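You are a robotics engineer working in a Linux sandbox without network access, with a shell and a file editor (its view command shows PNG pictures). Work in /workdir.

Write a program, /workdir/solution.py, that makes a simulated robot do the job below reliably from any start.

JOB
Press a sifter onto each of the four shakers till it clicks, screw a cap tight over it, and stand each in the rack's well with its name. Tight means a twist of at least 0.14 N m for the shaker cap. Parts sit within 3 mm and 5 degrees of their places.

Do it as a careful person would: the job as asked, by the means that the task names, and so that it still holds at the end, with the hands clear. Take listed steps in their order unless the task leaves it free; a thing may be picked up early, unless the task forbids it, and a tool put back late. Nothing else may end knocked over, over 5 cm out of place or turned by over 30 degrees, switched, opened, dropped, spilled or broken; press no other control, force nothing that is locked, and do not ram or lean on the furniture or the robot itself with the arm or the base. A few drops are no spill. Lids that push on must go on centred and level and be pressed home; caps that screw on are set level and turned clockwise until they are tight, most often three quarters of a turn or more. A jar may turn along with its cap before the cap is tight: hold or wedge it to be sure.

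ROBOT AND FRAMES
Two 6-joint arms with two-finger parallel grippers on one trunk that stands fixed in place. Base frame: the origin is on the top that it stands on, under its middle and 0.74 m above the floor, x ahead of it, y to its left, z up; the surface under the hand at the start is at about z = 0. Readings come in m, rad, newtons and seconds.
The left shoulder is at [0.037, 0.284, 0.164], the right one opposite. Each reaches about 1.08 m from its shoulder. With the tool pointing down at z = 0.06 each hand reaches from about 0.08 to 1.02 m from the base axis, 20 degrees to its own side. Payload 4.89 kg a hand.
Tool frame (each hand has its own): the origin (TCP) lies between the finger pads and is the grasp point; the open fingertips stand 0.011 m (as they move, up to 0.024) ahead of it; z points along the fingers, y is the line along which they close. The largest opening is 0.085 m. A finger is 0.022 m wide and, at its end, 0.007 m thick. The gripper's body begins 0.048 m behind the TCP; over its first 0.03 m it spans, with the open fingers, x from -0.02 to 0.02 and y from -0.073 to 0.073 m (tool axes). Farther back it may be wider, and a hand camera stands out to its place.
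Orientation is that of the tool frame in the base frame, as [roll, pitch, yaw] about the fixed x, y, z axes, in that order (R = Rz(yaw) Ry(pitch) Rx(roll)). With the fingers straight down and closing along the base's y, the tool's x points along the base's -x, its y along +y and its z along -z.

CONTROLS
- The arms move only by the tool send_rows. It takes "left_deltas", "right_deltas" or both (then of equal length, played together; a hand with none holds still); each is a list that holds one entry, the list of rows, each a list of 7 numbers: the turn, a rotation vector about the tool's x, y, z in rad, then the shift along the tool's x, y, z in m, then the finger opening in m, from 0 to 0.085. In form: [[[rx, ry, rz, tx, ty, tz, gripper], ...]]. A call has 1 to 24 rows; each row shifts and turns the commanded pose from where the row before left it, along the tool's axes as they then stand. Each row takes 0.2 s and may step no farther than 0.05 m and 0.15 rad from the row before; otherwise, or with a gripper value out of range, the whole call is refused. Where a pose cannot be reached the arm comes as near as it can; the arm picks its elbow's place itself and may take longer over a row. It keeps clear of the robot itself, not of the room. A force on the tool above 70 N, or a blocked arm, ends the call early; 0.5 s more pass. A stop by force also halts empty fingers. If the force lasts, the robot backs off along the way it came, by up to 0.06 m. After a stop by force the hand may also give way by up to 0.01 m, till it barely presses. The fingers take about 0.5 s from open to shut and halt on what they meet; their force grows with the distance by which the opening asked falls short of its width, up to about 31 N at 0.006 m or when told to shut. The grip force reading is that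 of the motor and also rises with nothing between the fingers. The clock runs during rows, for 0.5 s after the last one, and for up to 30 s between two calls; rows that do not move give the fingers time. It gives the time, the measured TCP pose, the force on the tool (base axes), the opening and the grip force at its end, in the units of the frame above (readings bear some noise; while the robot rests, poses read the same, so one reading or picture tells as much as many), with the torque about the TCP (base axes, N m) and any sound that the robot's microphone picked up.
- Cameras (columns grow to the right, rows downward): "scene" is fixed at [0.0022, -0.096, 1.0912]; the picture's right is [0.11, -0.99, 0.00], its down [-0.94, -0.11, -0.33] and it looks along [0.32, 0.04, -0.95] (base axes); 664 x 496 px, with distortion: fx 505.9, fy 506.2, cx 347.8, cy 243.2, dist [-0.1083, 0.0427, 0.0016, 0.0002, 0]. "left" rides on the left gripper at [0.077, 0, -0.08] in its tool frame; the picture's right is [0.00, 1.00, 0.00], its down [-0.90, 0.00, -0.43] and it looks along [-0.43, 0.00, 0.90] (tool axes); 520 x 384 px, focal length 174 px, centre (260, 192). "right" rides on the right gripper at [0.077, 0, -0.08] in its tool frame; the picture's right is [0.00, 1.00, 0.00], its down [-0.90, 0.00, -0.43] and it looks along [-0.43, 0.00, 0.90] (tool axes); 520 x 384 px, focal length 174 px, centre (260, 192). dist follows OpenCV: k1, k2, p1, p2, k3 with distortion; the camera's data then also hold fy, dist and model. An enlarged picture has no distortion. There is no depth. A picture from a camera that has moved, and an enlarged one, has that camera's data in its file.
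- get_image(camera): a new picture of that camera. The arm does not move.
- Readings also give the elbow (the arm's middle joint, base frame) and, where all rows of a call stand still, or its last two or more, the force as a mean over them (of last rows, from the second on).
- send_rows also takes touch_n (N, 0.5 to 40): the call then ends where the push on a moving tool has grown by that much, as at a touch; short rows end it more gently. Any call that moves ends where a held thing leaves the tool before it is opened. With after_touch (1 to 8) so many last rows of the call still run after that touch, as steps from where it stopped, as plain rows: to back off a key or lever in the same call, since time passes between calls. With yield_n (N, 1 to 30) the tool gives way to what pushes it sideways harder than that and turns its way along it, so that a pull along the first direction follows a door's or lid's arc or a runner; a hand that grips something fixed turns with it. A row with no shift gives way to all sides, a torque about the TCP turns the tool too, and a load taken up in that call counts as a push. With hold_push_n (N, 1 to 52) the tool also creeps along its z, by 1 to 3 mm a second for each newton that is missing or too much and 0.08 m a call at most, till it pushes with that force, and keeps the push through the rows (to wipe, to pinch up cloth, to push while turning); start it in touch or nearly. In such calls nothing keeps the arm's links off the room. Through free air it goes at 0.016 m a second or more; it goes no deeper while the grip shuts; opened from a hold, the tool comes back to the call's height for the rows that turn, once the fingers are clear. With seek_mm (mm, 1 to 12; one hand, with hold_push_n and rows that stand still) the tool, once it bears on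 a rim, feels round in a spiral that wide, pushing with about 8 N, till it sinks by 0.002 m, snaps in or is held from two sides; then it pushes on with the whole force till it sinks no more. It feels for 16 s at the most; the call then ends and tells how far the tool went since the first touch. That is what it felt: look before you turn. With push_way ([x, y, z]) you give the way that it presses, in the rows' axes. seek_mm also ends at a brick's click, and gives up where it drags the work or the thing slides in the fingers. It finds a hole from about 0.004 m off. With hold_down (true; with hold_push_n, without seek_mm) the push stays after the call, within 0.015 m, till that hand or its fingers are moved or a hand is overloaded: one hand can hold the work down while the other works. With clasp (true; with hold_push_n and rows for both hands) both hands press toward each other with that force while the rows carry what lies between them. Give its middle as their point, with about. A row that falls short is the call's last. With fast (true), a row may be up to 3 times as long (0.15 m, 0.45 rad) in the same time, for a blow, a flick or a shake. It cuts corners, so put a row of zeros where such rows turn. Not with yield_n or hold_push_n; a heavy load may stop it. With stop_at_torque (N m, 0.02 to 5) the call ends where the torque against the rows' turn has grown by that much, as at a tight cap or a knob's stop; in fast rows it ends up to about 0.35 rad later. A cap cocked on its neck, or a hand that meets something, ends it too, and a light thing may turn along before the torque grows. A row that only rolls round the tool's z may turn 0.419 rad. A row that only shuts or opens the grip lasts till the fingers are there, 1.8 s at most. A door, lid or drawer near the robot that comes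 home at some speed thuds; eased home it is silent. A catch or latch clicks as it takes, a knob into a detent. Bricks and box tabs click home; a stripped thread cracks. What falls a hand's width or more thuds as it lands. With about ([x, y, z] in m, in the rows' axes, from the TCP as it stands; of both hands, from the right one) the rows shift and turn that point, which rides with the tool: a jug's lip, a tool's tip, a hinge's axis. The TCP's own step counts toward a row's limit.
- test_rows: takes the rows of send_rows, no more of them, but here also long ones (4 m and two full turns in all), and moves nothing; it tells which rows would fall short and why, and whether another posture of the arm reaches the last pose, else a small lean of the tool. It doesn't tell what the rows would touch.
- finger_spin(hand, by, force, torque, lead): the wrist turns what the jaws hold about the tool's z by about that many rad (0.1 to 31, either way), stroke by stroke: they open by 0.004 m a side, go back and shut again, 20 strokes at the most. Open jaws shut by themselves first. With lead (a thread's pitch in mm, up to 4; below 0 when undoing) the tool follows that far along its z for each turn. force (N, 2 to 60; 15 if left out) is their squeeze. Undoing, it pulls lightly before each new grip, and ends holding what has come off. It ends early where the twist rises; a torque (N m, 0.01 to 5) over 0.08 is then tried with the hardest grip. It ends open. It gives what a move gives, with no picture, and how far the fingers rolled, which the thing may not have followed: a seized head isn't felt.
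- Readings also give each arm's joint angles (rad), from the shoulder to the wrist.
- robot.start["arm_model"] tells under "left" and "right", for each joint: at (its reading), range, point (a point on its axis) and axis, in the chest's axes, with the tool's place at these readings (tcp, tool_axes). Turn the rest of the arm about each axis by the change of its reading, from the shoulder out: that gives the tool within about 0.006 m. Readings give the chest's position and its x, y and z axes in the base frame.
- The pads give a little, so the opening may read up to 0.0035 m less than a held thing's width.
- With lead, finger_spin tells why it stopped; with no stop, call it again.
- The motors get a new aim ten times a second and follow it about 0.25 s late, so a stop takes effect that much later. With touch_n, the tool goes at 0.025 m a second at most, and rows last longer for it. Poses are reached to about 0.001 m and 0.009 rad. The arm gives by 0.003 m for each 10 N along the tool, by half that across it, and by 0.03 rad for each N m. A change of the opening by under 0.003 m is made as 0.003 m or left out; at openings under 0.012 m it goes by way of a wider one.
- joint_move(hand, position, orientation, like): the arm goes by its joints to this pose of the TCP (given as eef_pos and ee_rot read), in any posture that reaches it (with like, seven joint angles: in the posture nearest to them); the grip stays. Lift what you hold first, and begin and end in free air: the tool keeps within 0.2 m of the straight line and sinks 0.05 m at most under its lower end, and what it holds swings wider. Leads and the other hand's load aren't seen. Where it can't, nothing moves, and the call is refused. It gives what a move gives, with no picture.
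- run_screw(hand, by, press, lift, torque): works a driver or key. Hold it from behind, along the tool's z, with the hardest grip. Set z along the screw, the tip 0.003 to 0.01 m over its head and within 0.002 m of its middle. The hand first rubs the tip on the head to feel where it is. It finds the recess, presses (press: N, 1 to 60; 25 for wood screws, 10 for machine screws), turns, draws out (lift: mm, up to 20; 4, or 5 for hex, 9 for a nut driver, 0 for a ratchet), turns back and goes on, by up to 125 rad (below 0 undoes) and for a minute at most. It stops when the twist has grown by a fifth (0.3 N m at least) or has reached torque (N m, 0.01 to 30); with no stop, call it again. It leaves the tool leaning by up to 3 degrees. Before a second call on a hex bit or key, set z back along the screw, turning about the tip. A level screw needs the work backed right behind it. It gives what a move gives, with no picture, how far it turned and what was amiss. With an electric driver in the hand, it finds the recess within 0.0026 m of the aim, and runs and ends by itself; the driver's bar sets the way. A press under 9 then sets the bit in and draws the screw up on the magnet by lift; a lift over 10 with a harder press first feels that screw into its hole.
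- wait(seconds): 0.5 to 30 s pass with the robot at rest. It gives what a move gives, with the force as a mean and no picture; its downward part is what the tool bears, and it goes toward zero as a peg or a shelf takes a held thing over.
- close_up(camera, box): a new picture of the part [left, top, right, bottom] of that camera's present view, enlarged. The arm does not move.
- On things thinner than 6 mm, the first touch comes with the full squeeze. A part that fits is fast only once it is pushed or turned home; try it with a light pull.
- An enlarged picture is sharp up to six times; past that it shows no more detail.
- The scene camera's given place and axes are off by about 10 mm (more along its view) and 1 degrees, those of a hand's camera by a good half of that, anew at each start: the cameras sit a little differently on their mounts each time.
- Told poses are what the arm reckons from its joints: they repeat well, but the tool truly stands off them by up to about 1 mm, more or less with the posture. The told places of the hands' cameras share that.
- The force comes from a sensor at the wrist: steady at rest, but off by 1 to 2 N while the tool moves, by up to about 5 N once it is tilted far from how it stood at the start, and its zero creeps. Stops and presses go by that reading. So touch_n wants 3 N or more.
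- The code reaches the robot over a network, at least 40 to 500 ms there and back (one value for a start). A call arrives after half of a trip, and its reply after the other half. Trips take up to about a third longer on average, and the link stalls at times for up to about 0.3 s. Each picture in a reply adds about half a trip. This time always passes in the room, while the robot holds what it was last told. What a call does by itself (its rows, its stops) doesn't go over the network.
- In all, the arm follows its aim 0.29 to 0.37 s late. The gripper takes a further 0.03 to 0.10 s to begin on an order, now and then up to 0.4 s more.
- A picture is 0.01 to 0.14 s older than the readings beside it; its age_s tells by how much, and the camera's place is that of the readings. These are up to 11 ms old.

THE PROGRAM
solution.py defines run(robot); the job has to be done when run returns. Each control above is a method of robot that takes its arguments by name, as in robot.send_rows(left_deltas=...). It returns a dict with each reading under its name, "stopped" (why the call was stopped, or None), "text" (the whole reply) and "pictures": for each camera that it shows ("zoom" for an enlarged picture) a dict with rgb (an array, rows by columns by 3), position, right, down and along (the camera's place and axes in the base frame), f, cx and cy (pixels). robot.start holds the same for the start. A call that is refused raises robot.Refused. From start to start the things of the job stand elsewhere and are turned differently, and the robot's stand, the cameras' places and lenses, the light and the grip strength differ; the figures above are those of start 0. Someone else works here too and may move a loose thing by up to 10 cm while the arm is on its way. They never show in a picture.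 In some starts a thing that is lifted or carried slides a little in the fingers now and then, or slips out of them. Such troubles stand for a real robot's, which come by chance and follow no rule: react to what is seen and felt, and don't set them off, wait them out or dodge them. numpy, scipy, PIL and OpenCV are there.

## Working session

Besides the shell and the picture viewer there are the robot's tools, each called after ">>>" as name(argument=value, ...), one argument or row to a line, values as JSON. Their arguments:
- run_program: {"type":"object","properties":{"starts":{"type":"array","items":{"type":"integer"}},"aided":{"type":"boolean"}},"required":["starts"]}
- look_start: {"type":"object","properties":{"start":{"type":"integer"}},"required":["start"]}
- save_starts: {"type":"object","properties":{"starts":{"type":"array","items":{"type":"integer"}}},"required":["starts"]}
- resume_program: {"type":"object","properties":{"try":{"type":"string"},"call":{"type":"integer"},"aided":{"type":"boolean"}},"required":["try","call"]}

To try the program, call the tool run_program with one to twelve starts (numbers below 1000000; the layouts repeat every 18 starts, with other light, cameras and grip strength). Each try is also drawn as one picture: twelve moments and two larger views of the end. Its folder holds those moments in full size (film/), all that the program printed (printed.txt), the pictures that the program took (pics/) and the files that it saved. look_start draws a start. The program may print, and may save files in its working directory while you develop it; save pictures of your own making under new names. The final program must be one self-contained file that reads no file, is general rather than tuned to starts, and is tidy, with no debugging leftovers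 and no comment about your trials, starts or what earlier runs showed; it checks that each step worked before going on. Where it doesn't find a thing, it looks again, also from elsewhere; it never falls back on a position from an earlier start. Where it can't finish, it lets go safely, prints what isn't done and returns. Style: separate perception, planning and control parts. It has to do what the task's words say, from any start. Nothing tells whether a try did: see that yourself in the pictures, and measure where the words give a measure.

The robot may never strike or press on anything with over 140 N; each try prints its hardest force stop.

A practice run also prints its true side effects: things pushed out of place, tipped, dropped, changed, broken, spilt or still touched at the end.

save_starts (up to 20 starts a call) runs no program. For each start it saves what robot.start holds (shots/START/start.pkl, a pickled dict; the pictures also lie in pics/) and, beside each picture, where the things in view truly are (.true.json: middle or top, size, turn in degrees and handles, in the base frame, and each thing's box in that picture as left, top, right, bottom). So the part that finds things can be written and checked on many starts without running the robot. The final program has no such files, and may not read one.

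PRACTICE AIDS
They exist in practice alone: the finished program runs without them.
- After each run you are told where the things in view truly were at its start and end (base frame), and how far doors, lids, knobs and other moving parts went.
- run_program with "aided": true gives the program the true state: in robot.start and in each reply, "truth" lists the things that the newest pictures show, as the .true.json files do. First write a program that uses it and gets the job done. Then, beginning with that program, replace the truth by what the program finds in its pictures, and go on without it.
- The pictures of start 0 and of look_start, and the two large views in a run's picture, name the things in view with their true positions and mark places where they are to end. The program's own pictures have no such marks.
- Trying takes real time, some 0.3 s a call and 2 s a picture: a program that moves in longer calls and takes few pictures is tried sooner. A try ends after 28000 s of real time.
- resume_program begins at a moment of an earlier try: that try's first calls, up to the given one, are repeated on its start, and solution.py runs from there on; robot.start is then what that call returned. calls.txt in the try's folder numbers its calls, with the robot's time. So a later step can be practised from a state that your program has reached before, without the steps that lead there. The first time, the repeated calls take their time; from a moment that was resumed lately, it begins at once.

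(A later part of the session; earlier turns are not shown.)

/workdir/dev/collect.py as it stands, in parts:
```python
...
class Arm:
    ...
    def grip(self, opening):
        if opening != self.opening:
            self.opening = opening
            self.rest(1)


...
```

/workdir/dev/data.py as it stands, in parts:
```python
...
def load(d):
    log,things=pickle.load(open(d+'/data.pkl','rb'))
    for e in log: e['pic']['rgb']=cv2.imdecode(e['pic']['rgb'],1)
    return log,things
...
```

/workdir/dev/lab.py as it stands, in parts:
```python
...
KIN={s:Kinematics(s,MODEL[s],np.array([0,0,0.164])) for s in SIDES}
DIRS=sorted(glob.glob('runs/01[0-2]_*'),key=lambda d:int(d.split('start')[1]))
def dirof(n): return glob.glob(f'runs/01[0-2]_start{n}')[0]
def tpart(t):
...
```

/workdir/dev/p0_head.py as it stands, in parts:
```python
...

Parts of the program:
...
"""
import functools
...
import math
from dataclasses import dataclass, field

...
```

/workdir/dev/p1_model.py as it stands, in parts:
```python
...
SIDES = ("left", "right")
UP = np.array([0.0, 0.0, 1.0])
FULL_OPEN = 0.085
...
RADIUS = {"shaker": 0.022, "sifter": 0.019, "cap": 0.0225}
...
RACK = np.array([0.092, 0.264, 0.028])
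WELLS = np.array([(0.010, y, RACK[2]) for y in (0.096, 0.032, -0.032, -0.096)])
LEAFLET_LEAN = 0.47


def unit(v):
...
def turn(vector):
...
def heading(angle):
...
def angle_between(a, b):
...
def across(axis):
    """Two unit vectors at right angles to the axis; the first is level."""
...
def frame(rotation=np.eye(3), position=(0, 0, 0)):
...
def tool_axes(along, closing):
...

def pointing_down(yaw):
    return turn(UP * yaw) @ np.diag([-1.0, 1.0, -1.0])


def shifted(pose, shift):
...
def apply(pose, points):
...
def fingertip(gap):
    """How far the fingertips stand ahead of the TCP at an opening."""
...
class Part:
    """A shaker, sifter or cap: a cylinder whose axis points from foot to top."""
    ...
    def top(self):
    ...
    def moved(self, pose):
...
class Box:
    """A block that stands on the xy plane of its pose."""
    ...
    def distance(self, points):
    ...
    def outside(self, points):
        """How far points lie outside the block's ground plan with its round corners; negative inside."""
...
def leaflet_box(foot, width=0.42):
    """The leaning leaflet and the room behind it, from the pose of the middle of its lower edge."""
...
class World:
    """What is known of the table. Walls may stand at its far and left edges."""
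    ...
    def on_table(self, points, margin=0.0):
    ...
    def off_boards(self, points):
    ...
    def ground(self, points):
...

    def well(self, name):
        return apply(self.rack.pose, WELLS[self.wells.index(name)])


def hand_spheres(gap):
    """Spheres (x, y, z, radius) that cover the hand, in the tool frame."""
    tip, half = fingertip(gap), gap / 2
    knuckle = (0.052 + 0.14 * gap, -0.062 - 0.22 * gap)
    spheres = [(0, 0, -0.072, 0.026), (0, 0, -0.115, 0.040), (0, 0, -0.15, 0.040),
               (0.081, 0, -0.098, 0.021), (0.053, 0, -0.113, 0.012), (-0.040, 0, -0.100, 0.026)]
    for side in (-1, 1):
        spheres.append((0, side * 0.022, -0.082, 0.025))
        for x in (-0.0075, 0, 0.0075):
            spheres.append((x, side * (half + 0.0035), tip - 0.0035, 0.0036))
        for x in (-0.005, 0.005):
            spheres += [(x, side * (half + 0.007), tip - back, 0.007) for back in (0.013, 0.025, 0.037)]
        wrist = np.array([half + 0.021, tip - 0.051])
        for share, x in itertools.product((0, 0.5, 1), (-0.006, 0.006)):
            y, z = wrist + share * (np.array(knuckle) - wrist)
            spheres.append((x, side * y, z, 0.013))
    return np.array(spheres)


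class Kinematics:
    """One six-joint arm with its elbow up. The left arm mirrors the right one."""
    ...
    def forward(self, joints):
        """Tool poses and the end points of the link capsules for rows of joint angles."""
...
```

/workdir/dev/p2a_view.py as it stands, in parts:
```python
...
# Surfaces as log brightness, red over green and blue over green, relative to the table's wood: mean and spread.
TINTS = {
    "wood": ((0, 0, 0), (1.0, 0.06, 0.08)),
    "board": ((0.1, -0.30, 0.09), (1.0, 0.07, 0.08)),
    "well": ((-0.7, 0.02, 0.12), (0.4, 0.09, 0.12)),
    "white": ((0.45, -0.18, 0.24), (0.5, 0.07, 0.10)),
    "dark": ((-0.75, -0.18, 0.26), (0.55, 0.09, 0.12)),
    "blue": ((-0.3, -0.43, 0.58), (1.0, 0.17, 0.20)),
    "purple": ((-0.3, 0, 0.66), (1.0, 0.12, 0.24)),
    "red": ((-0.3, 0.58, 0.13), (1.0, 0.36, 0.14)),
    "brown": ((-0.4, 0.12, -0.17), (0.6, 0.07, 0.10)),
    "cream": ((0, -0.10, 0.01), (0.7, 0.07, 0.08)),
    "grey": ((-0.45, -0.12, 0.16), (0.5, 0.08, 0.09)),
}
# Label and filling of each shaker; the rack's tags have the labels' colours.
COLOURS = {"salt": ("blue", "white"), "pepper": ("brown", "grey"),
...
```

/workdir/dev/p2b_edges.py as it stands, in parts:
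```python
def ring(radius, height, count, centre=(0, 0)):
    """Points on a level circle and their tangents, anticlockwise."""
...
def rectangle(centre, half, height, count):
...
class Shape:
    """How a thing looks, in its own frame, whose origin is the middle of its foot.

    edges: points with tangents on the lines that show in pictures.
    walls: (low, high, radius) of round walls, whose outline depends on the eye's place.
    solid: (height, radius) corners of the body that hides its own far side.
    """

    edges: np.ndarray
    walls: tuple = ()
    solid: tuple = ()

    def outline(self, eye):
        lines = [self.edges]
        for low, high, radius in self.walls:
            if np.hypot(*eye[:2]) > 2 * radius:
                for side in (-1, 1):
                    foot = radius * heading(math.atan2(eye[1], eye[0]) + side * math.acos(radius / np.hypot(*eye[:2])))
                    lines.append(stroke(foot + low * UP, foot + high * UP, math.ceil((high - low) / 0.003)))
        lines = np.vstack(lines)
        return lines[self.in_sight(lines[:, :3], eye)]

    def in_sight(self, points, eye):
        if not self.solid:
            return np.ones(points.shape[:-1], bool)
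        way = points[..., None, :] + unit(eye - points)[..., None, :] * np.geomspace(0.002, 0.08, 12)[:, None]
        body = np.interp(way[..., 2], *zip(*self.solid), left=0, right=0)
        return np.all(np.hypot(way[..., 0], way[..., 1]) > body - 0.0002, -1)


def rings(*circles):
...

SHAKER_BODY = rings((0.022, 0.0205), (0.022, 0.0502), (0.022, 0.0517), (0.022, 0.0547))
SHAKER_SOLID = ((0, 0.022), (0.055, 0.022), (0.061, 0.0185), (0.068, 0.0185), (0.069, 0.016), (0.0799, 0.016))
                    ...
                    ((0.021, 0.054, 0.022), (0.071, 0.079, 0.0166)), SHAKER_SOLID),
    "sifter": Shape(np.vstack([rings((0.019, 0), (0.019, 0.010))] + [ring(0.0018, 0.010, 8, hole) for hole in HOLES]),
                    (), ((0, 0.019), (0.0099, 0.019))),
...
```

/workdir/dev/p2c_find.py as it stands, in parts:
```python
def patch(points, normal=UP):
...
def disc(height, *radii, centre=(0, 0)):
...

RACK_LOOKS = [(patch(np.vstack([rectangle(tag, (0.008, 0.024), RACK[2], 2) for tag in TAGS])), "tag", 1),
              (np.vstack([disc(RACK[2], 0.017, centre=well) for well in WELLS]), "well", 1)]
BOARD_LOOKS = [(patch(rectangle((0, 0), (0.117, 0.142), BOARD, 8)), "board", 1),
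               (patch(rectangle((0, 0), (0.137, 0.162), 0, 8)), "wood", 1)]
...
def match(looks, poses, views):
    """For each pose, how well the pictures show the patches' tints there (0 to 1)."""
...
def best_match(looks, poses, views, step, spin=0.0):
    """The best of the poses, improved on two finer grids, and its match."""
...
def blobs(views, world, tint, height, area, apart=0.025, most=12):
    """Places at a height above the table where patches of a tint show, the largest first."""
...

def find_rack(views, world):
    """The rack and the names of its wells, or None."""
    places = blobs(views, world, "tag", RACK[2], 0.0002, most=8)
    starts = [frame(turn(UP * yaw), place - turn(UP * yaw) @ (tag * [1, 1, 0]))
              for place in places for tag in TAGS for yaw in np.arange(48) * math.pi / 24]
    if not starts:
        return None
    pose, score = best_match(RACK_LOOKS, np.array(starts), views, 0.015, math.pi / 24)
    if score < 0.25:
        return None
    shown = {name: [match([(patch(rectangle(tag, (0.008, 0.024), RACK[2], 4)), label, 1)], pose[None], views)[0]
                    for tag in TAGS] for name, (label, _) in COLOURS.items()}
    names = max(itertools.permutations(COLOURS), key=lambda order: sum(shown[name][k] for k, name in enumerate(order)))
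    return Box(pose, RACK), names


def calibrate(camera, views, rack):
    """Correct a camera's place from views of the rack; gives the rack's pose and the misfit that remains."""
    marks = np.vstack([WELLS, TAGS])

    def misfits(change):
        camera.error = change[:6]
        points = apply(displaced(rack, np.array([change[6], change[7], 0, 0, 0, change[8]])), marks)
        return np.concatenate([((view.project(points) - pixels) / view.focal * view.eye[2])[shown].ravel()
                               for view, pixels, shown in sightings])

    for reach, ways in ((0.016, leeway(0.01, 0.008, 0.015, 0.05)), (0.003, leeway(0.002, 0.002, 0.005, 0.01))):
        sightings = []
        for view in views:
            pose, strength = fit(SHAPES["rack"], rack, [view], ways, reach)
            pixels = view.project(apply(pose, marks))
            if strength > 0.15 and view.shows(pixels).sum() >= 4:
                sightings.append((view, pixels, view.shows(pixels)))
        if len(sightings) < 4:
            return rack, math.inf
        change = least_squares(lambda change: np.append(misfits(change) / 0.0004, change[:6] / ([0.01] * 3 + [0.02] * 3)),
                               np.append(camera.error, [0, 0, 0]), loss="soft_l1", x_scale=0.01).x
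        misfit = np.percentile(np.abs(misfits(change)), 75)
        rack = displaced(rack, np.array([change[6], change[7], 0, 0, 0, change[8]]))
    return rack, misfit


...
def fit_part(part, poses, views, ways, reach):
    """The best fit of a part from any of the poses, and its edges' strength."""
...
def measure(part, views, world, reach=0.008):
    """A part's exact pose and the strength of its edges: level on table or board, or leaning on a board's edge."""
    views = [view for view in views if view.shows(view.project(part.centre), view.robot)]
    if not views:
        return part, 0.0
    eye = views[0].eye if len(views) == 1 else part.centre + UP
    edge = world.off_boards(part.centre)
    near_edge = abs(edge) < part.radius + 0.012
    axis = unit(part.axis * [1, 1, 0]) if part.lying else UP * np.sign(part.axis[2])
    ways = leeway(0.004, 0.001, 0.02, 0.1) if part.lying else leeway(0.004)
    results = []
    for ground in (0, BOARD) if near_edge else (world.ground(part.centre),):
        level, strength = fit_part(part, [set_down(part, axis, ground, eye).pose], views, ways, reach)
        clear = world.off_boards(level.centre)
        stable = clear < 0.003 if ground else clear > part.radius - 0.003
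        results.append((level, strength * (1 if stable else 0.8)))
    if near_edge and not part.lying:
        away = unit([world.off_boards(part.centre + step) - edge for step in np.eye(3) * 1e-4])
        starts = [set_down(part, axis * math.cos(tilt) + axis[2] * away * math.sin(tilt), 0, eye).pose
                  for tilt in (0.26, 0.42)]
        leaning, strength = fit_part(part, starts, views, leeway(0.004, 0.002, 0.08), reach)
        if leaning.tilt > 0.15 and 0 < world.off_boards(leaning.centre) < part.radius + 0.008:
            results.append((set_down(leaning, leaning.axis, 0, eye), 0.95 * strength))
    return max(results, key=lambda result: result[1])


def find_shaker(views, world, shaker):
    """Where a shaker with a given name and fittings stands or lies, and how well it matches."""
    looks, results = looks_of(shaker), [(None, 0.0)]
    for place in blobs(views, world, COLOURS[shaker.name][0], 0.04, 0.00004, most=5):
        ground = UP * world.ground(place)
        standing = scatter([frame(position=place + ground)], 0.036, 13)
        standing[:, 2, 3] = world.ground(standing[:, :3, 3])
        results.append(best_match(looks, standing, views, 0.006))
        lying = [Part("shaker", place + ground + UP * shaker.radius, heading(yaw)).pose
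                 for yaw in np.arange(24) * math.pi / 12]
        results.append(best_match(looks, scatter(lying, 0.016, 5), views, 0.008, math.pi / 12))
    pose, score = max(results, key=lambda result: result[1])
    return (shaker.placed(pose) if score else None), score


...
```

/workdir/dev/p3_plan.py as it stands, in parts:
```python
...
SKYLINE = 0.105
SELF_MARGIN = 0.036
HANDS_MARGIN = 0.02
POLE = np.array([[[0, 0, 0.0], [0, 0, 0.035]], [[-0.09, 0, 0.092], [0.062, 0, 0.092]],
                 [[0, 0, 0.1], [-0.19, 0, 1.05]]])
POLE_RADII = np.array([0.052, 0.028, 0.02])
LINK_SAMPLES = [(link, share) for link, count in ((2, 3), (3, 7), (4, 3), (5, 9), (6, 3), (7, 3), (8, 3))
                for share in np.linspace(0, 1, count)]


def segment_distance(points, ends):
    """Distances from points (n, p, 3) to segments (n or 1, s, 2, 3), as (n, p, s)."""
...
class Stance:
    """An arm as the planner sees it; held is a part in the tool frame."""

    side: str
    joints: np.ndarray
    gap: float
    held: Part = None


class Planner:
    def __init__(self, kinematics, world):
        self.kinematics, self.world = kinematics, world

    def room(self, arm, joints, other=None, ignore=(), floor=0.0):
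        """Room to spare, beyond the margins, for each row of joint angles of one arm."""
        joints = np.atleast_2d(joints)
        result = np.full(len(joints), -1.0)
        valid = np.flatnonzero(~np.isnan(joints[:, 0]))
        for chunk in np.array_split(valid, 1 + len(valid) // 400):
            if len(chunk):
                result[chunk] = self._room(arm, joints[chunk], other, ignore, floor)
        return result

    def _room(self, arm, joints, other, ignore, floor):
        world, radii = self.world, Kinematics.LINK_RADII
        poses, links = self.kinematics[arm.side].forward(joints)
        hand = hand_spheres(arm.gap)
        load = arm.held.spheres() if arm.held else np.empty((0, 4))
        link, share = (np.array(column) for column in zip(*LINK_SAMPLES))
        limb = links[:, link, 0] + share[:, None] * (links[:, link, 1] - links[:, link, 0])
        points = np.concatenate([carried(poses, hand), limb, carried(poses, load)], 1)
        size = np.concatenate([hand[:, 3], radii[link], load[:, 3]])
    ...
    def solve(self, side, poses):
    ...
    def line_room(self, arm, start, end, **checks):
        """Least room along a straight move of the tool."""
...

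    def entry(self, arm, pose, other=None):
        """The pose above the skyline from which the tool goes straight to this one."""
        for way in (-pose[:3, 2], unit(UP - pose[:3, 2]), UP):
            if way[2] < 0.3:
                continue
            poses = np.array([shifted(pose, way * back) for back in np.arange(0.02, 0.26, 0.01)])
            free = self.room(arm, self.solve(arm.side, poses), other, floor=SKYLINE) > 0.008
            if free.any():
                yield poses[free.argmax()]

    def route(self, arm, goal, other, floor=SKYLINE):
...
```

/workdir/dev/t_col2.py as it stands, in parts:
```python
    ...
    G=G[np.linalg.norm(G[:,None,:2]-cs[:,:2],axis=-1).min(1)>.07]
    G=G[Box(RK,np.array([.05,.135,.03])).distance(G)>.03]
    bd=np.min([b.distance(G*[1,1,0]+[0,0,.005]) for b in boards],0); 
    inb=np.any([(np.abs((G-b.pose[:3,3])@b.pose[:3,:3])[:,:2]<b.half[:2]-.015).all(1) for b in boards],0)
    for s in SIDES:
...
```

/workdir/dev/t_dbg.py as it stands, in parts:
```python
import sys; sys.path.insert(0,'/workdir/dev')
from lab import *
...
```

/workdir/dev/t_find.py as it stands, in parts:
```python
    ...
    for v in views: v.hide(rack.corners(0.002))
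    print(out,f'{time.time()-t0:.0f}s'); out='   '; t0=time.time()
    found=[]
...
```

View /workdir/view/a.png

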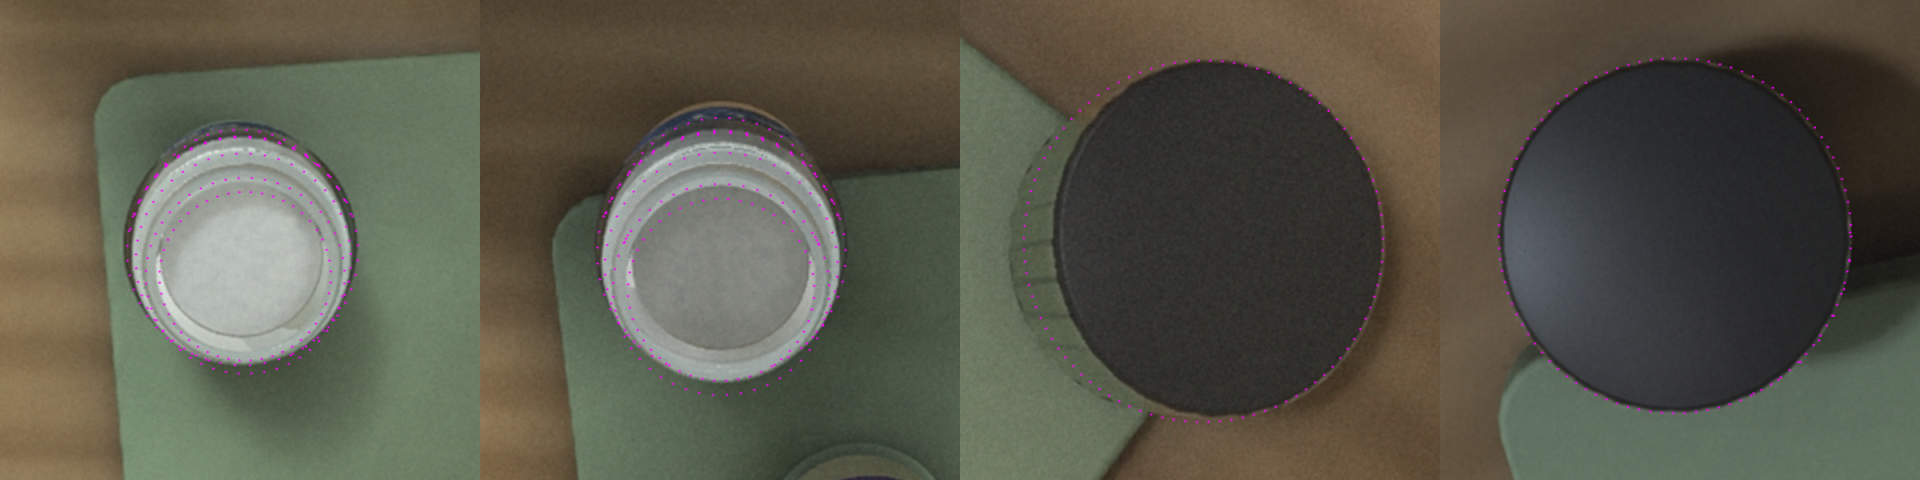

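```bash
cd /workdir; python3 - <<'E'
s=open('dev/p2b_edges.py').read()
s=s.replace('''    solid: (height, radius) corners of the body that hides its own far side.
''','''    solid: (height, radius) corners of the body that hides its own far side.
    printed: like edges, but on a round wall and of use only where that faces the eye.
''').replace('''    solid: tuple = ()

    def outline(self, eye):
        lines = [self.edges]
''','''    solid: tuple = ()
    printed: np.ndarray = None

    def outline(self, eye):
        lines = [self.edges]
        if self.printed is not None:
            points = self.printed[:, :3]
            lines.append(self.printed[np.sum(unit(points * [1, 1, 0]) * unit(eye - points), 1) > 0.3])
''')
a=s.index('SHAKER_BODY ='); b=s.index('    "sifter": Shape')
s=s[:a]+'''LABEL = rings((0.022, 0.0205), (0.022, 0.0502), (0.022, 0.0517))
BODY = ((0, 0.022), (0.055, 0.022), (0.061, 0.0185))
HOLES = [np.zeros(3)] + [0.0095 * heading(k * math.pi / 3) for k in range(6)]
TAGS = WELLS - [0.0415, 0, 0]
SHAPES = {
    "shaker": Shape(rings((0.022, 0.0547), (0.0196, 0.064), (0.0166, 0.080), (0.0166, 0.080), (0.0143, 0.080)),
                    ((0.021, 0.054, 0.022), (0.071, 0.079, 0.0166)),
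                    (*BODY, (0.068, 0.0185), (0.069, 0.016), (0.0799, 0.016)), LABEL),
    "shaker sifter": Shape(np.vstack([rings((0.022, 0.0547), (0.019, 0.082))]
                                     + [ring(0.0018, 0.082, 8, hole) for hole in HOLES]),
                           ((0.021, 0.054, 0.022),), (*BODY, (0.0819, 0.019)), LABEL),
    "shaker cap": Shape(rings((0.022, 0.0855), (0.022, 0.0855), (0.0225, 0.0625)),
                        ((0.021, 0.054, 0.022), (0.064, 0.084, 0.0225)), (*BODY, (0.0625, 0.022), (0.0854, 0.022)), LABEL),
'''+s[b:]
open('dev/p2b_edges.py','w').write(s)
s=open('dev/p2c_find.py').read()
s=s.replace('and 0 < world.off_boards(leaning.centre)','and -0.008 < world.off_boards(leaning.centre)')
open('dev/p2c_find.py','w').write(s)
E
sed -i 's/b.half\[:2\]-.015/b.size[:2]\/2-.015/; s/np.array(t\[.size.\])\/2) for/np.array(t["size"])) for/; s/np.array(\[.05,.135,.03\])/np.array([.1,.27,.06])/' dev/t_col2.py; python3 dev/t_col2.py | tail -22; python3 dev/t_meas.py | head -14
```

```text
 [-0.   -0.   -0.   -0.    0.  ]]
board          62136 L [0.08 0.11 0.15] u [-0.31 -0.3  -0.29] v [0.08 0.09 0.1 ]
cap            369 L [-0.56 -0.43 -0.22] u [-0.2  -0.18 -0.17] v [0.23 0.26 0.27]
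capside        193 L [-0.88 -0.7  -0.47] u [-0.28 -0.21 -0.02] v [0.05 0.12 0.18]
fill cayenne   54 L [-0.42 -0.23  0.04] u [0.04 0.23 0.33] v [0.07 0.12 0.14]
fill garlic    61 L [-0.17 -0.02  0.48] u [-0.17 -0.1  -0.04] v [-0.05 -0.01  0.06]
fill pepper    58 L [-0.53 -0.29 -0.02] u [-0.17 -0.12 -0.06] v [0.07 0.15 0.19]
fill salt      58 L [-0.06  0.19  0.63] u [-0.3  -0.2  -0.17] v [0.1  0.16 0.23]
label cayenne  52 L [-0.57 -0.4  -0.22] u [0.44 0.7  0.76] v [0.07 0.1  0.12]
label garlic   58 L [-0.48 -0.37  0.02] u [-0.06  0.02  0.06] v [0.55 0.59 0.75]
label pepper   53 L [-0.49 -0.25 -0.09] u [0.08 0.11 0.14] v [-0.18 -0.16 -0.11]
label salt     54 L [-0.56 -0.37  0.15] u [-0.49 -0.44 -0.3 ] v [0.1  0.5  0.61]
neck           189 L [0.05 0.33 0.58] u [-0.23 -0.19 -0.13] v [0.09 0.2  0.25]
rack           485 L [-0.11 -0.03  0.05] u [0.01 0.03 0.06] v [-0.04  0.01  0.05]
sifter         311 L [0.52 0.58 0.65] u [-0.2  -0.19 -0.16] v [0.21 0.24 0.27]
tag cayenne    170 L [-0.03  0.04  0.16] u [0.37 0.51 0.57] v [0.11 0.12 0.16]
tag garlic     158 L [0.16 0.21 0.31] u [-0.07 -0.05 -0.04] v [0.52 0.6  0.68]
tag pepper     167 L [0.06 0.11 0.18] u [0.   0.03 0.05] v [-0.09 -0.05  0.  ]
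tag salt       161 L [0.07 0.13 0.18] u [-0.46 -0.4  -0.33] v [0.45 0.54 0.62]
thread         193 L [0.1  0.33 0.54] u [-0.23 -0.18 -0.11] v [0.11 0.21 0.24]
well           606 L [-0.7  -0.34 -0.14] u [-0.08 -0.03  0.01] v [0.03 0.08 0.13]
wood           78142 L [-0.06  0.02  0.08] u [-0.02  0.    0.02] v [-0.02 -0.    0.01]
1 cap [0.202, 0.232, 0.017] 16 err [0.3 0.9 2.2] dtilt 6.4 st 0.59
6 cap [0.222, 0.473, 0.018] 20 err [ 0.5  0.6 -0.5] dtilt -3.3 st 0.43
23 garlic shaker [0.439, -0.05, 0.05] 0 err [-1.1 -1.9  0. ] dtilt 0.0 st 0.40
23 cap [0.178, -0.062, 0.012] 0 err [ 0.1 -1.8 -0.5] dtilt 0.0 st 0.58
28 cap [0.231, -0.013, 0.012] 0 err [-1.6  0.3 -0.5] dtilt 0.0 st 0.53
28 sifter [0.064, -0.089, 0.005] 0 err [-1.9 -0.  -0. ] dtilt 0.0 st 0.67
28 pepper shaker [0.159, 0.488, 0.04] 0 err [ 2.5 -4.1  0. ] dtilt 0.0 st 0.00
34 garlic shaker [0.278, -0.515, 0.05] 0 err [-6.7  1.1  0. ] dtilt 0.0 st 0.23
shaker 56 xy,z,tilt,strength,match
  min [0.13 0.   0.   0.   0.02] med [0.63 0.   0.   0.43 0.33] max [6.75 0.   0.   0.52 0.56]
shaker lying 12 xy,z,tilt,strength,match
  min [0.18 0.04 0.21 0.22 0.65] med [0.5  0.51 0.64 0.47 0.85] max [1.15 0.92 1.04 0.56 0.93]
cap 62 xy,z,tilt,strength,match
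  min [0.01 0.5  0.   0.51 0.64] med [0.54 0.5  0.   0.56 0.93] max [1.78 0.5  0.   0.65 1.  ]
```

```bash
cd /workdir; python3 - <<'E'
s=open('dev/p2a_view.py').read()
a=s.index('TINTS = {'); b=s.index('# Label and')
s=s[:a]+'''TINTS = {
    "wood": ((0, 0, 0), (1.0, 0.06, 0.08)),
    "board": ((0.1, -0.30, 0.09), (1.0, 0.07, 0.08)),
    "well": ((-0.55, -0.02, 0.09), (0.45, 0.10, 0.12)),
    "white": ((0.45, -0.19, 0.22), (0.5, 0.07, 0.11)),
    "dark": ((-0.6, -0.18, 0.25), (0.6, 0.09, 0.12)),
    "blue": ((-0.1, -0.43, 0.56), (1.0, 0.17, 0.20)),
    "purple": ((-0.1, -0.01, 0.64), (1.0, 0.12, 0.24)),
    "red": ((-0.2, 0.54, 0.12), (1.0, 0.38, 0.14)),
    "brown": ((-0.25, 0.12, -0.17), (0.6, 0.07, 0.10)),
    "cream": ((0.1, -0.11, 0), (0.7, 0.07, 0.08)),
    "grey": ((-0.3, -0.12, 0.15), (0.5, 0.08, 0.09)),
}
'''+s[b:]
open('dev/p2a_view.py','w').write(s)
E
sed -i 's/^for n,c in .*/for n,c in ((34,(0.278, -0.515, 0.05)),(34,(0.464, -0.508, 0.05)),(23,(0.439, -0.05, 0.05)),(33,(0.198, -0.344, 0.05))):/' dev/t_dbg.py; python3 dev/t_dbg.py
```

```text
[-0.00150314  0.00044166  0.        ] 0.0 0.2144850194454193 -0.06716684126658902
[-0.00032687  0.00104285  0.        ] 0.0 0.25469475984573364 -0.014623826354001168
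[-0.0011024  -0.00187932  0.        ] 0.0 0.40308013558387756 -0.017593135922636005
[ 0.00149342 -0.00046442  0.        ] 0.0 0.3945610523223877 -0.001413138680312287
```

View /workdir/view/a.png

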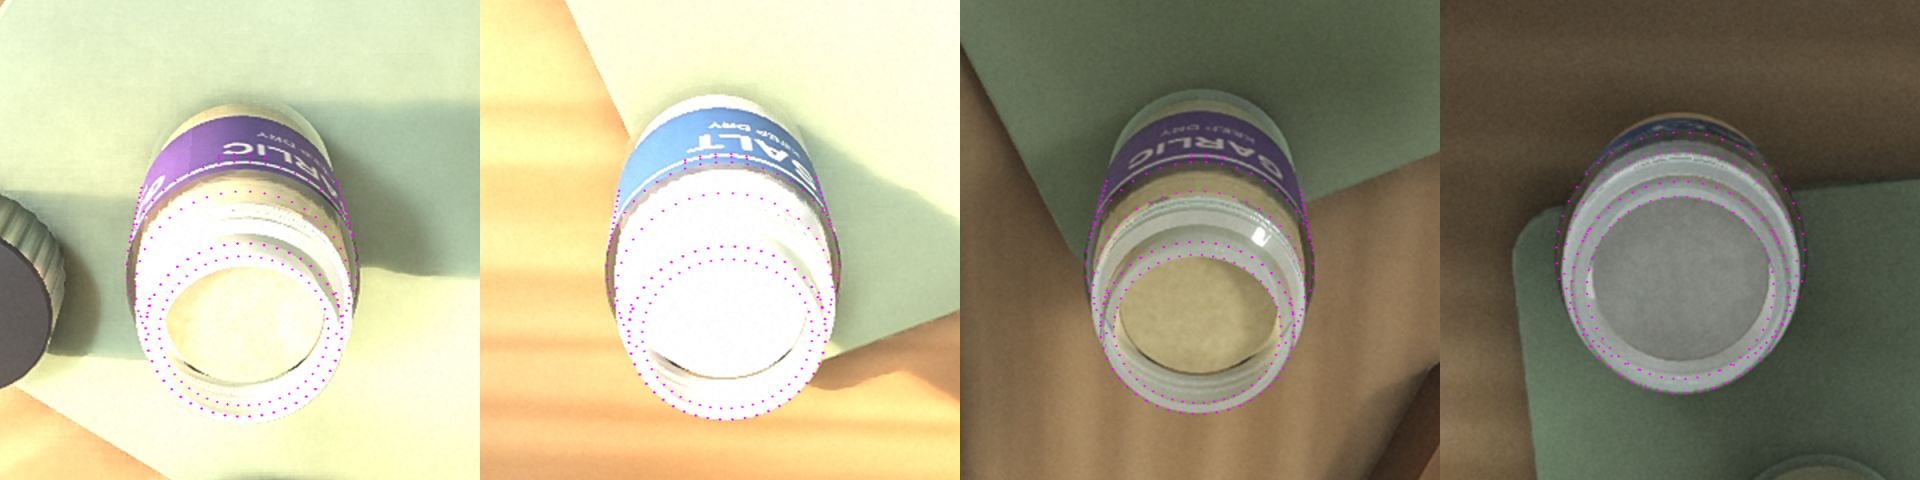

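```bash
cd /workdir; python3 - <<'E'
s=open('dev/p2b_edges.py').read()
s=s.replace('unit(eye - points), 1) > 0.3])','unit(eye - points), 1) > 0.2])').replace('0.0166','0.0168')
open('dev/p2b_edges.py','w').write(s)

s=open('dev/p1_model.py').read()
s=s.replace('''    def well(self, name):''','''    def shaker(self, name):
        return next((part for part in self.parts if part.name == name), None)

    def replace(self, old, new):
        self.parts = [part for part in self.parts if part is not old] + ([new] if new else [])

    def well(self, name):''')
s=s.replace('LEAFLET_LEAN = 0.47\n','WELL_FLOOR = 0.006\nLEAFLET_LEAN = 0.47\nCAMERA = np.array([0.077, 0.0, -0.08])\n')
s=s.replace('''def pointing_down(yaw):''','''def aligning(a, b):
    """The least turn that takes direction a to direction b."""
    return Rotation.align_vectors([b], [a])[0].as_matrix()


def pointing_down(yaw):''')
s=s.replace('''def hand_spheres(gap):''','''POLE = np.array([[[0, 0, 0.0], [0, 0, 0.035]], [[-0.09, 0, 0.092], [0.062, 0, 0.092]],
                 [[0, 0, 0.1], [-0.19, 0, 1.05]]])
POLE_RADII = np.array([0.052, 0.028, 0.02])


def hand_spheres(gap):''')
open('dev/p1_model.py','w').write(s)

s=open('dev/p2c_find.py').read()
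s=s.replace('''RACK_LOOKS = [(patch(np.vstack([rectangle(tag, (0.008, 0.024), RACK[2], 2) for tag in TAGS])), "tag", 1),
              (np.vstack([disc(RACK[2], 0.017, centre=well) for well in WELLS]), "well", 1)]
''','''TAG_PATCHES = [patch(rectangle(tag, (0.008, 0.024), RACK[2], 2)) for tag in TAGS]
RACK_LOOKS = [(np.vstack(TAG_PATCHES), "tag", 1),
              (np.vstack([disc(RACK[2], 0.017, centre=well) for well in WELLS]), "well", 1)]
''')
a=s.index('def find_rack'); b=s.index('def calibrate')
s=s[:a]+'''def find_rack(views, world):
    """The rack's pose or None. Once its wells have names, it is known by its tags alone."""
    looks = [(tag, COLOURS[name][0], 1) for tag, name in zip(TAG_PATCHES, world.wells) if name != "pepper"] or RACK_LOOKS
    starts = [frame(turn(UP * yaw), place - turn(UP * yaw) @ (tag * [1, 1, 0]))
              for place in blobs(views, world, "tag", RACK[2], 0.0002, most=10)
              for tag in TAGS for yaw in np.arange(48) * math.pi / 24]
    if not starts:
        return None
    pose, score = best_match(looks, np.array(starts), views, 0.015, math.pi / 24)
    return pose if score > 0.25 else None


def name_wells(views, rack):
    shown = {name: [match([(tag, label, 1)], rack[None], views)[0] for tag in TAG_PATCHES]
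             for name, (label, _) in COLOURS.items()}
    return max(itertools.permutations(COLOURS), key=lambda names: sum(shown[name][k] for k, name in enumerate(names)))


'''+s[b:]
s=s.replace('''def find_shaker(views''','''def measure_held(part, view, tool, reach=0.006):
    """The pose of a held part in the tool frame. It can slide along the pads and swing between them."""
    x, y, z = tool[:3, :3].T
    none = np.zeros(3)
    ways = np.array([[*0.003 * x, *none], [*0.002 * z, *none], [*0.0007 * y, *none],
                     [*none, *0.06 * y], [*none, *0.008 * x], [*none, *0.008 * z]])
    found, strength = fit_part(part, [part.moved(tool).pose], [view], ways, reach)
    return found.moved(np.linalg.inv(tool)), strength


def find_shaker(views''')
open('dev/p2c_find.py','w').write(s)

s=open('dev/p3_plan.py').read()
s=s.replace('''POLE = np.array([[[0, 0, 0.0], [0, 0, 0.035]], [[-0.09, 0, 0.092], [0.062, 0, 0.092]],
                 [[0, 0, 0.1], [-0.19, 0, 1.05]]])
POLE_RADII = np.array([0.052, 0.028, 0.02])
''','')
s=s.replace('HANDS_MARGIN = 0.02\n','HANDS_MARGIN = 0.012\nSHOULDER_UNDERSIDE = 0.085\nSHOULDER_SWEEP = 0.21\n')
s=s.replace('''        valid = np.flatnonzero(~np.isnan(joints[:, 0]))
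''','''        low, high = self.swing_range(arm)
        valid = np.flatnonzero((joints[:, 0] >= low) & (joints[:, 0] <= high))
''')
s=s.replace('''    def _room(self''','''    def swing_range(self, arm):
        """How far the arm may swing before its shoulder housing meets a shaker that stands near its base."""
        kinematics, now = self.kinematics[arm.side], arm.joints[0]
        low, high = -math.pi, math.pi
        for part in self.world.parts:
            x, y, _ = (part.top - kinematics.base) * kinematics.mirror
            if part.top[2] > SHOULDER_UNDERSIDE and math.hypot(x, y) < SHOULDER_SWEEP:
                over, half = math.atan2(-x, y), math.atan2(0.05, math.hypot(x, y))
                if over < now:
                    low = max(low, min(over + half, now - 0.02))
                else:
                    high = min(high, max(over - half, now + 0.02))
        return low, high

    def _room(self''')
s=s.replace('''    def entry(self, arm, pose, other=None):
        """The pose above the skyline from which the tool goes straight to this one."""
        for way in (-pose[:3, 2], unit(UP - pose[:3, 2]), UP):
            if way[2] < 0.3:
                continue
            poses = np.array([shifted(pose, way * back) for back in np.arange(0.02, 0.26, 0.01)])
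            free = self.room(arm, self.solve(arm.side, poses), other, floor=SKYLINE) > 0.008
            if free.any():
                yield poses[free.argmax()]
''','''    def way_out(self, arm, pose, other, ignore=(), least=0.02):
        """The pose above the skyline to which the tool can go straight from this one, or None."""
        ways = [-pose[:3, 2], unit(UP - pose[:3, 2]), UP]
        for way in ways[::-1] if arm.held else ways:
            if way[2] > 0.3:
                poses = np.array([shifted(pose, way * back) for back in np.arange(least, 0.28, 0.01)])
                free = self.room(arm, self.solve(arm.side, poses), other, floor=SKYLINE) > 0.005
                start = shifted(pose, way * (0.015 if arm.held else 0))
                if free.any() and self.line_room(arm, start, poses[free.argmax()], other=other, ignore=ignore) >= 0:
                    return poses[free.argmax()]
        return None
''')
s=s.replace('''    held: Part = None


class Planner:
''','''    held: Part = None

    def but(self, **changes):
        return replace(self, **changes)


class Planner:
    """Collision checks and paths."""

''')
open('dev/p3_plan.py','w').write(s)
s=open('dev/p0_head.py').read()
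s=s.replace('dataclass, field','dataclass, field, replace')
open('dev/p0_head.py','w').write(s)
E
cat > dev/p3b_choose.py <<'E'


GRIP_HEIGHT = {"sifter": 0.002, "cap": 0.004, "shaker": 0.033, "capped": 0.0665}
YAWS = np.arange(24) * math.pi / 12
WOUND_BACK = 2.85


def station(side, x, y, z, pitch=0.0, yaw=0.0):
    """A pose for the left hand, or its mirror image for the right one."""
    sign = 1 if side == "left" else -1
    return frame(turn(UP * sign * yaw) @ turn([0, pitch, 0]) @ pointing_down(0), (x, sign * y, z))


def parking(side):
    return station(side, 0.45, 0.38, 0.35)


def grasp_poses(part):
    """Tool poses that grip a part across its axis, and what each costs in further steps."""
    tip, poses, costs = fingertip(2 * part.radius), [], []
    first, second = across(part.axis)
    if part.lying:
        for sign, lean in itertools.product((1, -1), (0.7, 0.87, 1.05, 1.2, 1.57, 1.9, 2.2)):
            axes = tool_axes(-math.cos(lean) * part.axis - math.sin(lean) * second, sign * first)
            poses.append(frame(axes, part.centre - axes[:, 2] * (tip - 0.012)))
            costs.append(1 + abs(lean - 0.8) if lean < 1.3 else 4 + lean)
        return np.array(poses), np.array(costs)
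    upward = part.axis * np.sign(part.axis[2])
    foot = part.centre - upward * part.height / 2
    height = GRIP_HEIGHT["capped" if "cap" in part.fitted else part.kind]
    for yaw, lean in itertools.product(YAWS, np.arange(-4, 5) * 0.24):
        closing = math.cos(yaw) * first + math.sin(yaw) * second
        axes = tool_axes(turn(closing * lean) @ -upward, closing)
        low_side = -np.sign(round(axes[:, 0] @ upward, 6))
        corner = np.array([0.011 * low_side, 0, tip])
        aim = np.array([0.006 * low_side, 0, tip - 0.004] if part.kind == "sifter" else [0, 0, tip - 0.009])
        poses.append(frame(axes, foot + upward * (height + axes @ (aim - corner) @ upward) - axes @ aim))
        costs.append(1.5 * abs(lean) + (2 if lean and height != GRIP_HEIGHT["shaker"] else 0))
    return np.array(poses), np.array(costs)


def standing_poses(held, foot, yaws=YAWS):
    """Tool poses that hold a part upright with its foot at a point."""
    level = aligning(held.axis, UP)
    return np.array([frame(turn(UP * yaw) @ level, foot - turn(UP * yaw) @ level @ held.foot) for yaw in yaws])


def lying_poses(held, ground):
    """Tool poses that hold a part on its side over a point of the ground, with the fingers closing level."""
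    flat = unit(held.axis * [1, 0, 1])
    down = np.cross(flat, [0, 1, 0]) * np.sign(np.cross(flat, [0, 1, 0])[2])
    level = aligning(down, -UP)
    centre = ground + UP * held.radius
    return np.array([frame(turn(UP * yaw) @ level, centre - turn(UP * yaw) @ level @ held.centre) for yaw in YAWS])


@dataclass
class Approach:
    """A pose among the things, and the one above the skyline from which the tool goes straight to it."""

    side: str
    pose: np.ndarray
    entry: np.ndarray
    gap: float
    cost: float


class Chooser:
    """Picks grasps, places and the pose in which the two hands meet."""

    def __init__(self, planner):
        self.planner, self.world = planner, planner.world

    def parked(self, side):
        return Stance(side, self.planner.solve(side, parking(side))[0], FULL_OPEN)

    def idle(self, side):
        """The other arm, parked."""
        return self.parked(SIDES[side == "left"])

    def ranked(self, arm, poses, costs, ignore, also=()):
        """The poses that have room, with their costs, the cheapest first; also lists further stances to check."""
        joints, other = self.planner.solve(arm.side, poses), self.idle(arm.side)
        room = np.min([self.planner.room(stance, joints, other, ignore) for stance in (arm, *also)], 0)
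        travel = np.abs(np.nan_to_num(joints) - arm.joints) @ [0.1, 0.1, 0.1, 0.05, 0.05, 0.04]
        costs = costs + travel + 0.3 * np.maximum(np.abs(np.nan_to_num(joints[:, 5])) - 2.6, 0)
        return [(poses[index], costs[index]) for index in np.argsort(costs) if room[index] >= 0]

    def in_view(self, side, pose, point):
        """Whether the hand camera sees a point past both arms and the pole."""
        sight = np.linspace(apply(pose, CAMERA), point, 12)[None]
        links = self.planner.kinematics[side].forward(self.planner.solve(side, pose))[1][:, :6]
        its_links = self.planner.kinematics[self.idle(side).side].forward(self.idle(side).joints)[1]
        ends = np.concatenate([links, its_links, POLE[None]], 1)
        radii = np.concatenate([Kinematics.LINK_RADII[:6], Kinematics.LINK_RADII, POLE_RADII])
        return (segment_distance(sight, ends) - radii).min() > 0.022

    def grasp(self, part, stances):
        """The best way for one of the arms to take a part, or None."""
        poses, costs = grasp_poses(part)
        options = []
        for stance, (slack, extra) in itertools.product(stances, ((0.022, 0), (0.011, 0.4))):
            arm = stance.but(gap=2 * part.radius + slack, held=None)
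            far = 0.8 * np.linalg.norm(part.centre[:2] - self.planner.kinematics[arm.side].base[:2])
            options += [(arm, pose, cost) for pose, cost in
                        self.ranked(arm, poses, costs + extra + far, [part], [arm.but(gap=2 * part.radius)])]
        for arm, pose, cost in sorted(options, key=lambda option: option[2])[:120]:
            other, held = self.idle(arm.side), part.moved(np.linalg.inv(pose))
            entry = self.planner.way_out(arm, pose, other, [part])
            if (entry is not None and self.in_view(arm.side, entry, part.centre)
                    and self.planner.way_out(arm.but(gap=2 * part.radius, held=held), pose, other, [part]) is not None):
                return Approach(arm.side, pose, entry, arm.gap, cost)
        return None

    def delivery(self, arm, poses, ignore=(), costs=0.0, least=0.02):
        """The best of some poses at which to let go of the held part, or None."""
        opened, other = arm.but(gap=2 * arm.held.radius + 0.014, held=None), self.idle(arm.side)
        for pose, cost in self.ranked(arm, poses, costs, ignore, [opened])[:12]:
            entry = self.planner.way_out(arm, pose, other, ignore, least)
            if entry is not None and self.planner.way_out(opened, pose, other, ignore) is not None:
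                return Approach(arm.side, pose, entry, opened.gap, cost)
        return None

    def can_work_at(self, foot, sides=SIDES, ignore=()):
        """Whether the hands can spin, pointing down, over a shaker that stands level at a point."""
        if abs(self.world.off_boards(foot)) < RADIUS["shaker"] + 0.003:
            return False
        poses = np.array([frame(pointing_down(yaw), foot + UP * height) for yaw in YAWS[::2] for height in (0.088, 0.2)])
        for side in sides:
            joints = self.planner.solve(side, poses)
            joints = joints[~np.isnan(joints[:, 0])]
            arm = self.parked(side).but(gap=0.06)
            if len(joints) < len(poses) - 2 or self.planner.room(arm, joints, self.idle(side), ignore).min() < 0.002:
                return False
        return True

    def free_spots(self, toward, space):
        """Level places with space round them, those near a point and with more space first."""
        world = self.world
        spots = np.array([(x, y, 0.0) for x in np.arange(0.12, 0.52, 0.015) for y in np.arange(-0.45, 0.45, 0.015)])
        gaps = [world.rack.outside(spots) + 0.01] + [box.distance(spots) - 0.02 for box in world.leaflet]
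        for part in world.parts:
            ends = np.array([[[part.foot, part.top + 1e-4]]])[0] * [1, 1, 0]
            gaps.append(segment_distance(spots[None], ends)[0, :, 0] - part.radius)
        gaps = np.min(gaps, 0)
        spots[:, 2] = world.ground(spots)
        costs = np.linalg.norm((spots - toward)[:, :2], axis=1) - 4 * np.minimum(gaps, space + 0.025) + 5 * spots[:, 2]
        good = (gaps > space) & (np.abs(world.off_boards(spots)) > space - 0.015) & world.on_table(spots, 0.08)
        return spots[good][np.argsort(costs[good])]

    def put_down(self, arm, toward):
        """Where to stand the held part so that it can be worked on from above; on its side if it can't be stood up."""
        shaker = arm.held.kind == "shaker"
        for lay, space in ((False, 0.05), (False, 0.04), (True, 0.07), (True, 0.06)):
            if (lay or arm.held.axis[2] < -0.3) and (not lay or abs(arm.held.axis[0]) > 0.5):
                spots = (spot for spot in self.free_spots(toward, space)
                         if self.can_work_at(spot, SIDES if shaker else [arm.side]))
                for spot in itertools.islice(spots, 12):
                    plan = self.delivery(arm, lying_poses(arm.held, spot) if lay else standing_poses(arm.held, spot))
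                    if plan:
                        return plan
        return None

    def wound_back(self, side, pose):
        """The angle about the tool's z by which the wrist can go back from a pose, anticlockwise."""
        return WOUND_BACK + self.planner.solve(side, pose)[0, 5] * self.planner.kinematics[side].mirror[1]

    def side_grips(self, shaker):
        """Level tool poses, camera up, that grip a shaker near its foot."""
        first, second = across(shaker.axis)
        alongs = [math.cos(yaw) * first + math.sin(yaw) * second for yaw in YAWS]
        return np.array([frame(tool_axes(along, np.cross(along, shaker.axis)),
                               shaker.foot + 0.022 * shaker.axis - 0.004 * along) for along in alongs])

    def meeting(self, worker, holder):
        """The worker's pose in the air at which the holder can grip the shaker, and the holder's pose, or None."""
        planner, holder = self.planner, holder.but(gap=0.07)
        for height, x, y in itertools.product((0.16, 0.2), (0.32, 0.28, 0.36, 0.24), (0, 0.06, -0.06)):
            poses = standing_poses(worker.held, np.array([x, y, height]))
            joints = planner.solve(worker.side, poses)
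            reached = ~np.isnan(joints[:, 0])
            if reached.sum() < len(poses) - 1 or planner.room(worker, joints[reached], floor=SKYLINE).min() < 0:
                continue
            pose = poses[np.nanargmin(np.abs(joints[:, 5] - worker.joints[5]))]
            grips = self.side_grips(worker.held.moved(pose))
            lines = np.array([[shifted(grip, -back * grip[:3, 2]) for back in (0, 0.04, 0.08)] for grip in grips])
            its_joints = planner.solve(holder.side, lines)
            room = np.min([planner.room(holder, its_joints, worker.but(joints=spun, gap=0.058), floor=SKYLINE)
                           for spun in joints[reached][::2]], 0).reshape(-1, 3).min(1)
            bend = np.sin(np.nan_to_num(its_joints[::3, 4]))
            if room.max() > 0:
                return pose, grips[np.argmax(np.where(room > 0, np.minimum(room, 0.006) + 0.01 * bend, -1))]
        return None
E
cat >> dev/lab.py <<'E'
if os.path.exists('dev/p3b_choose.py'): exec(compile(open('dev/p3b_choose.py').read(),'p3b','exec'))
def true_world(d):
    log,things=pickle.load(open(d+'/data.pkl','rb')); AX=pickle.load(open('dev/axes.pkl','rb')); W=World(); seen=set()
    for t in things:
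        c=np.array(t['centre']); yaw=math.radians(t['yaw'])
        if t['name']=='green board': W.boards.append(Box(frame(turn(UP*yaw),c*[1,1,0]),np.array(t['size'])))
        elif t['name']=='shaker rack': W.rack=Box(frame(turn(UP*(yaw+math.pi/2)),c*[1,1,0]),RACK); W.wells=tuple(COLOURS)
        elif t['name']=='leaflet':
            W.leaflet=[leaflet_box(frame(turn(UP*(yaw+math.pi/2)),c*[1,1,0]-.0965*heading(yaw+math.pi/2)))]; W.far=c[0]+.11; W.left=c[1]+.635; W.right=c[1]-.635
    for t in things:
        if t['size'][0]>.1: continue
        p=tpart(t)
        if p.name in seen or (p.kind=='cap' and sum(q.kind=='cap' for q in W.parts)==4): continue
        if p.name: seen.add(p.name)
        if t['tilt']>80: p.axis=AX[d,p.name]
        elif t['tilt']>1:
            e=W.off_boards(p.centre); away=unit([W.off_boards(p.centre+s)-e for s in np.eye(3)*1e-4]); a=math.radians(t['tilt']); p.axis=UP*math.cos(a)+away*math.sin(a)
        W.parts.append(p)
    return W
E
cat > dev/t_plan.py <<'E'
import sys; sys.path.insert(0,'/workdir/dev')
from lab import *
for d in ([dirof(n) for n in sys.argv[1:]] or DIRS):
    W=true_world(d); P=Planner(KIN,W); C=Chooser(P); st=[C.parked(s) for s in SIDES]; out=d[14:]+':'; t0=time.time()
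    for p in list(W.parts):
        g=C.grasp(p,st)
        if g is None: out+=f" NOGRASP {p.label} {p.centre} {p.tilt:.1f};"; continue
        held=p.moved(np.linalg.inv(g.pose)); lean=angle_between(held.axis,-UP)
        if lean>.05 or p.kind=='shaker':
            keep=W.parts; W.replace(p,None)
            pd=C.put_down(C.parked(g.side).but(held=held,gap=2*p.radius),np.array([.24,0,0])); W.parts=keep
            if lean>.05 or pd is None: out+=f" {p.label[:3]}({g.side[0]} lean {lean:.1f}->"+("NOPUT" if pd is None else f"{held.moved(pd.pose).foot[:2].round(2)}{' LAY' if held.moved(pd.pose).lying else ''}")+")"
    print(out,f'{time.time()-t0:.0f}s')
for s in SIDES:
    held=Part('shaker',np.array([0,0,.0485]),-UP,'salt',['sifter','cap']); t0=time.time()
    m=C.meeting(C.parked(s).but(held=held,gap=.045),C.idle(s)); print(s,m and (m[0][:3,3],m[1][:3,2].round(2),P.solve(C.idle(s).side,m[1]).round(2)),time.time()-t0)
E
python3 dev/t_plan.py
```

```text
Traceback (most recent call last):
  File "/workdir/dev/t_plan.py", line 11, in <module>
    pd=C.put_down(C.parked(g.side).but(held=held,gap=2*p.radius),np.array([.24,0,0])); W.parts=keep
  File "p3b", line 156, in put_down
  File "p3b", line 144, in free_spots
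  File "p3_plan", line 18, in segment_distance
    def body(e):
    
ValueError: operands could not be broadcast together with shapes (1,1647,1,3) (1,1,2) 
```

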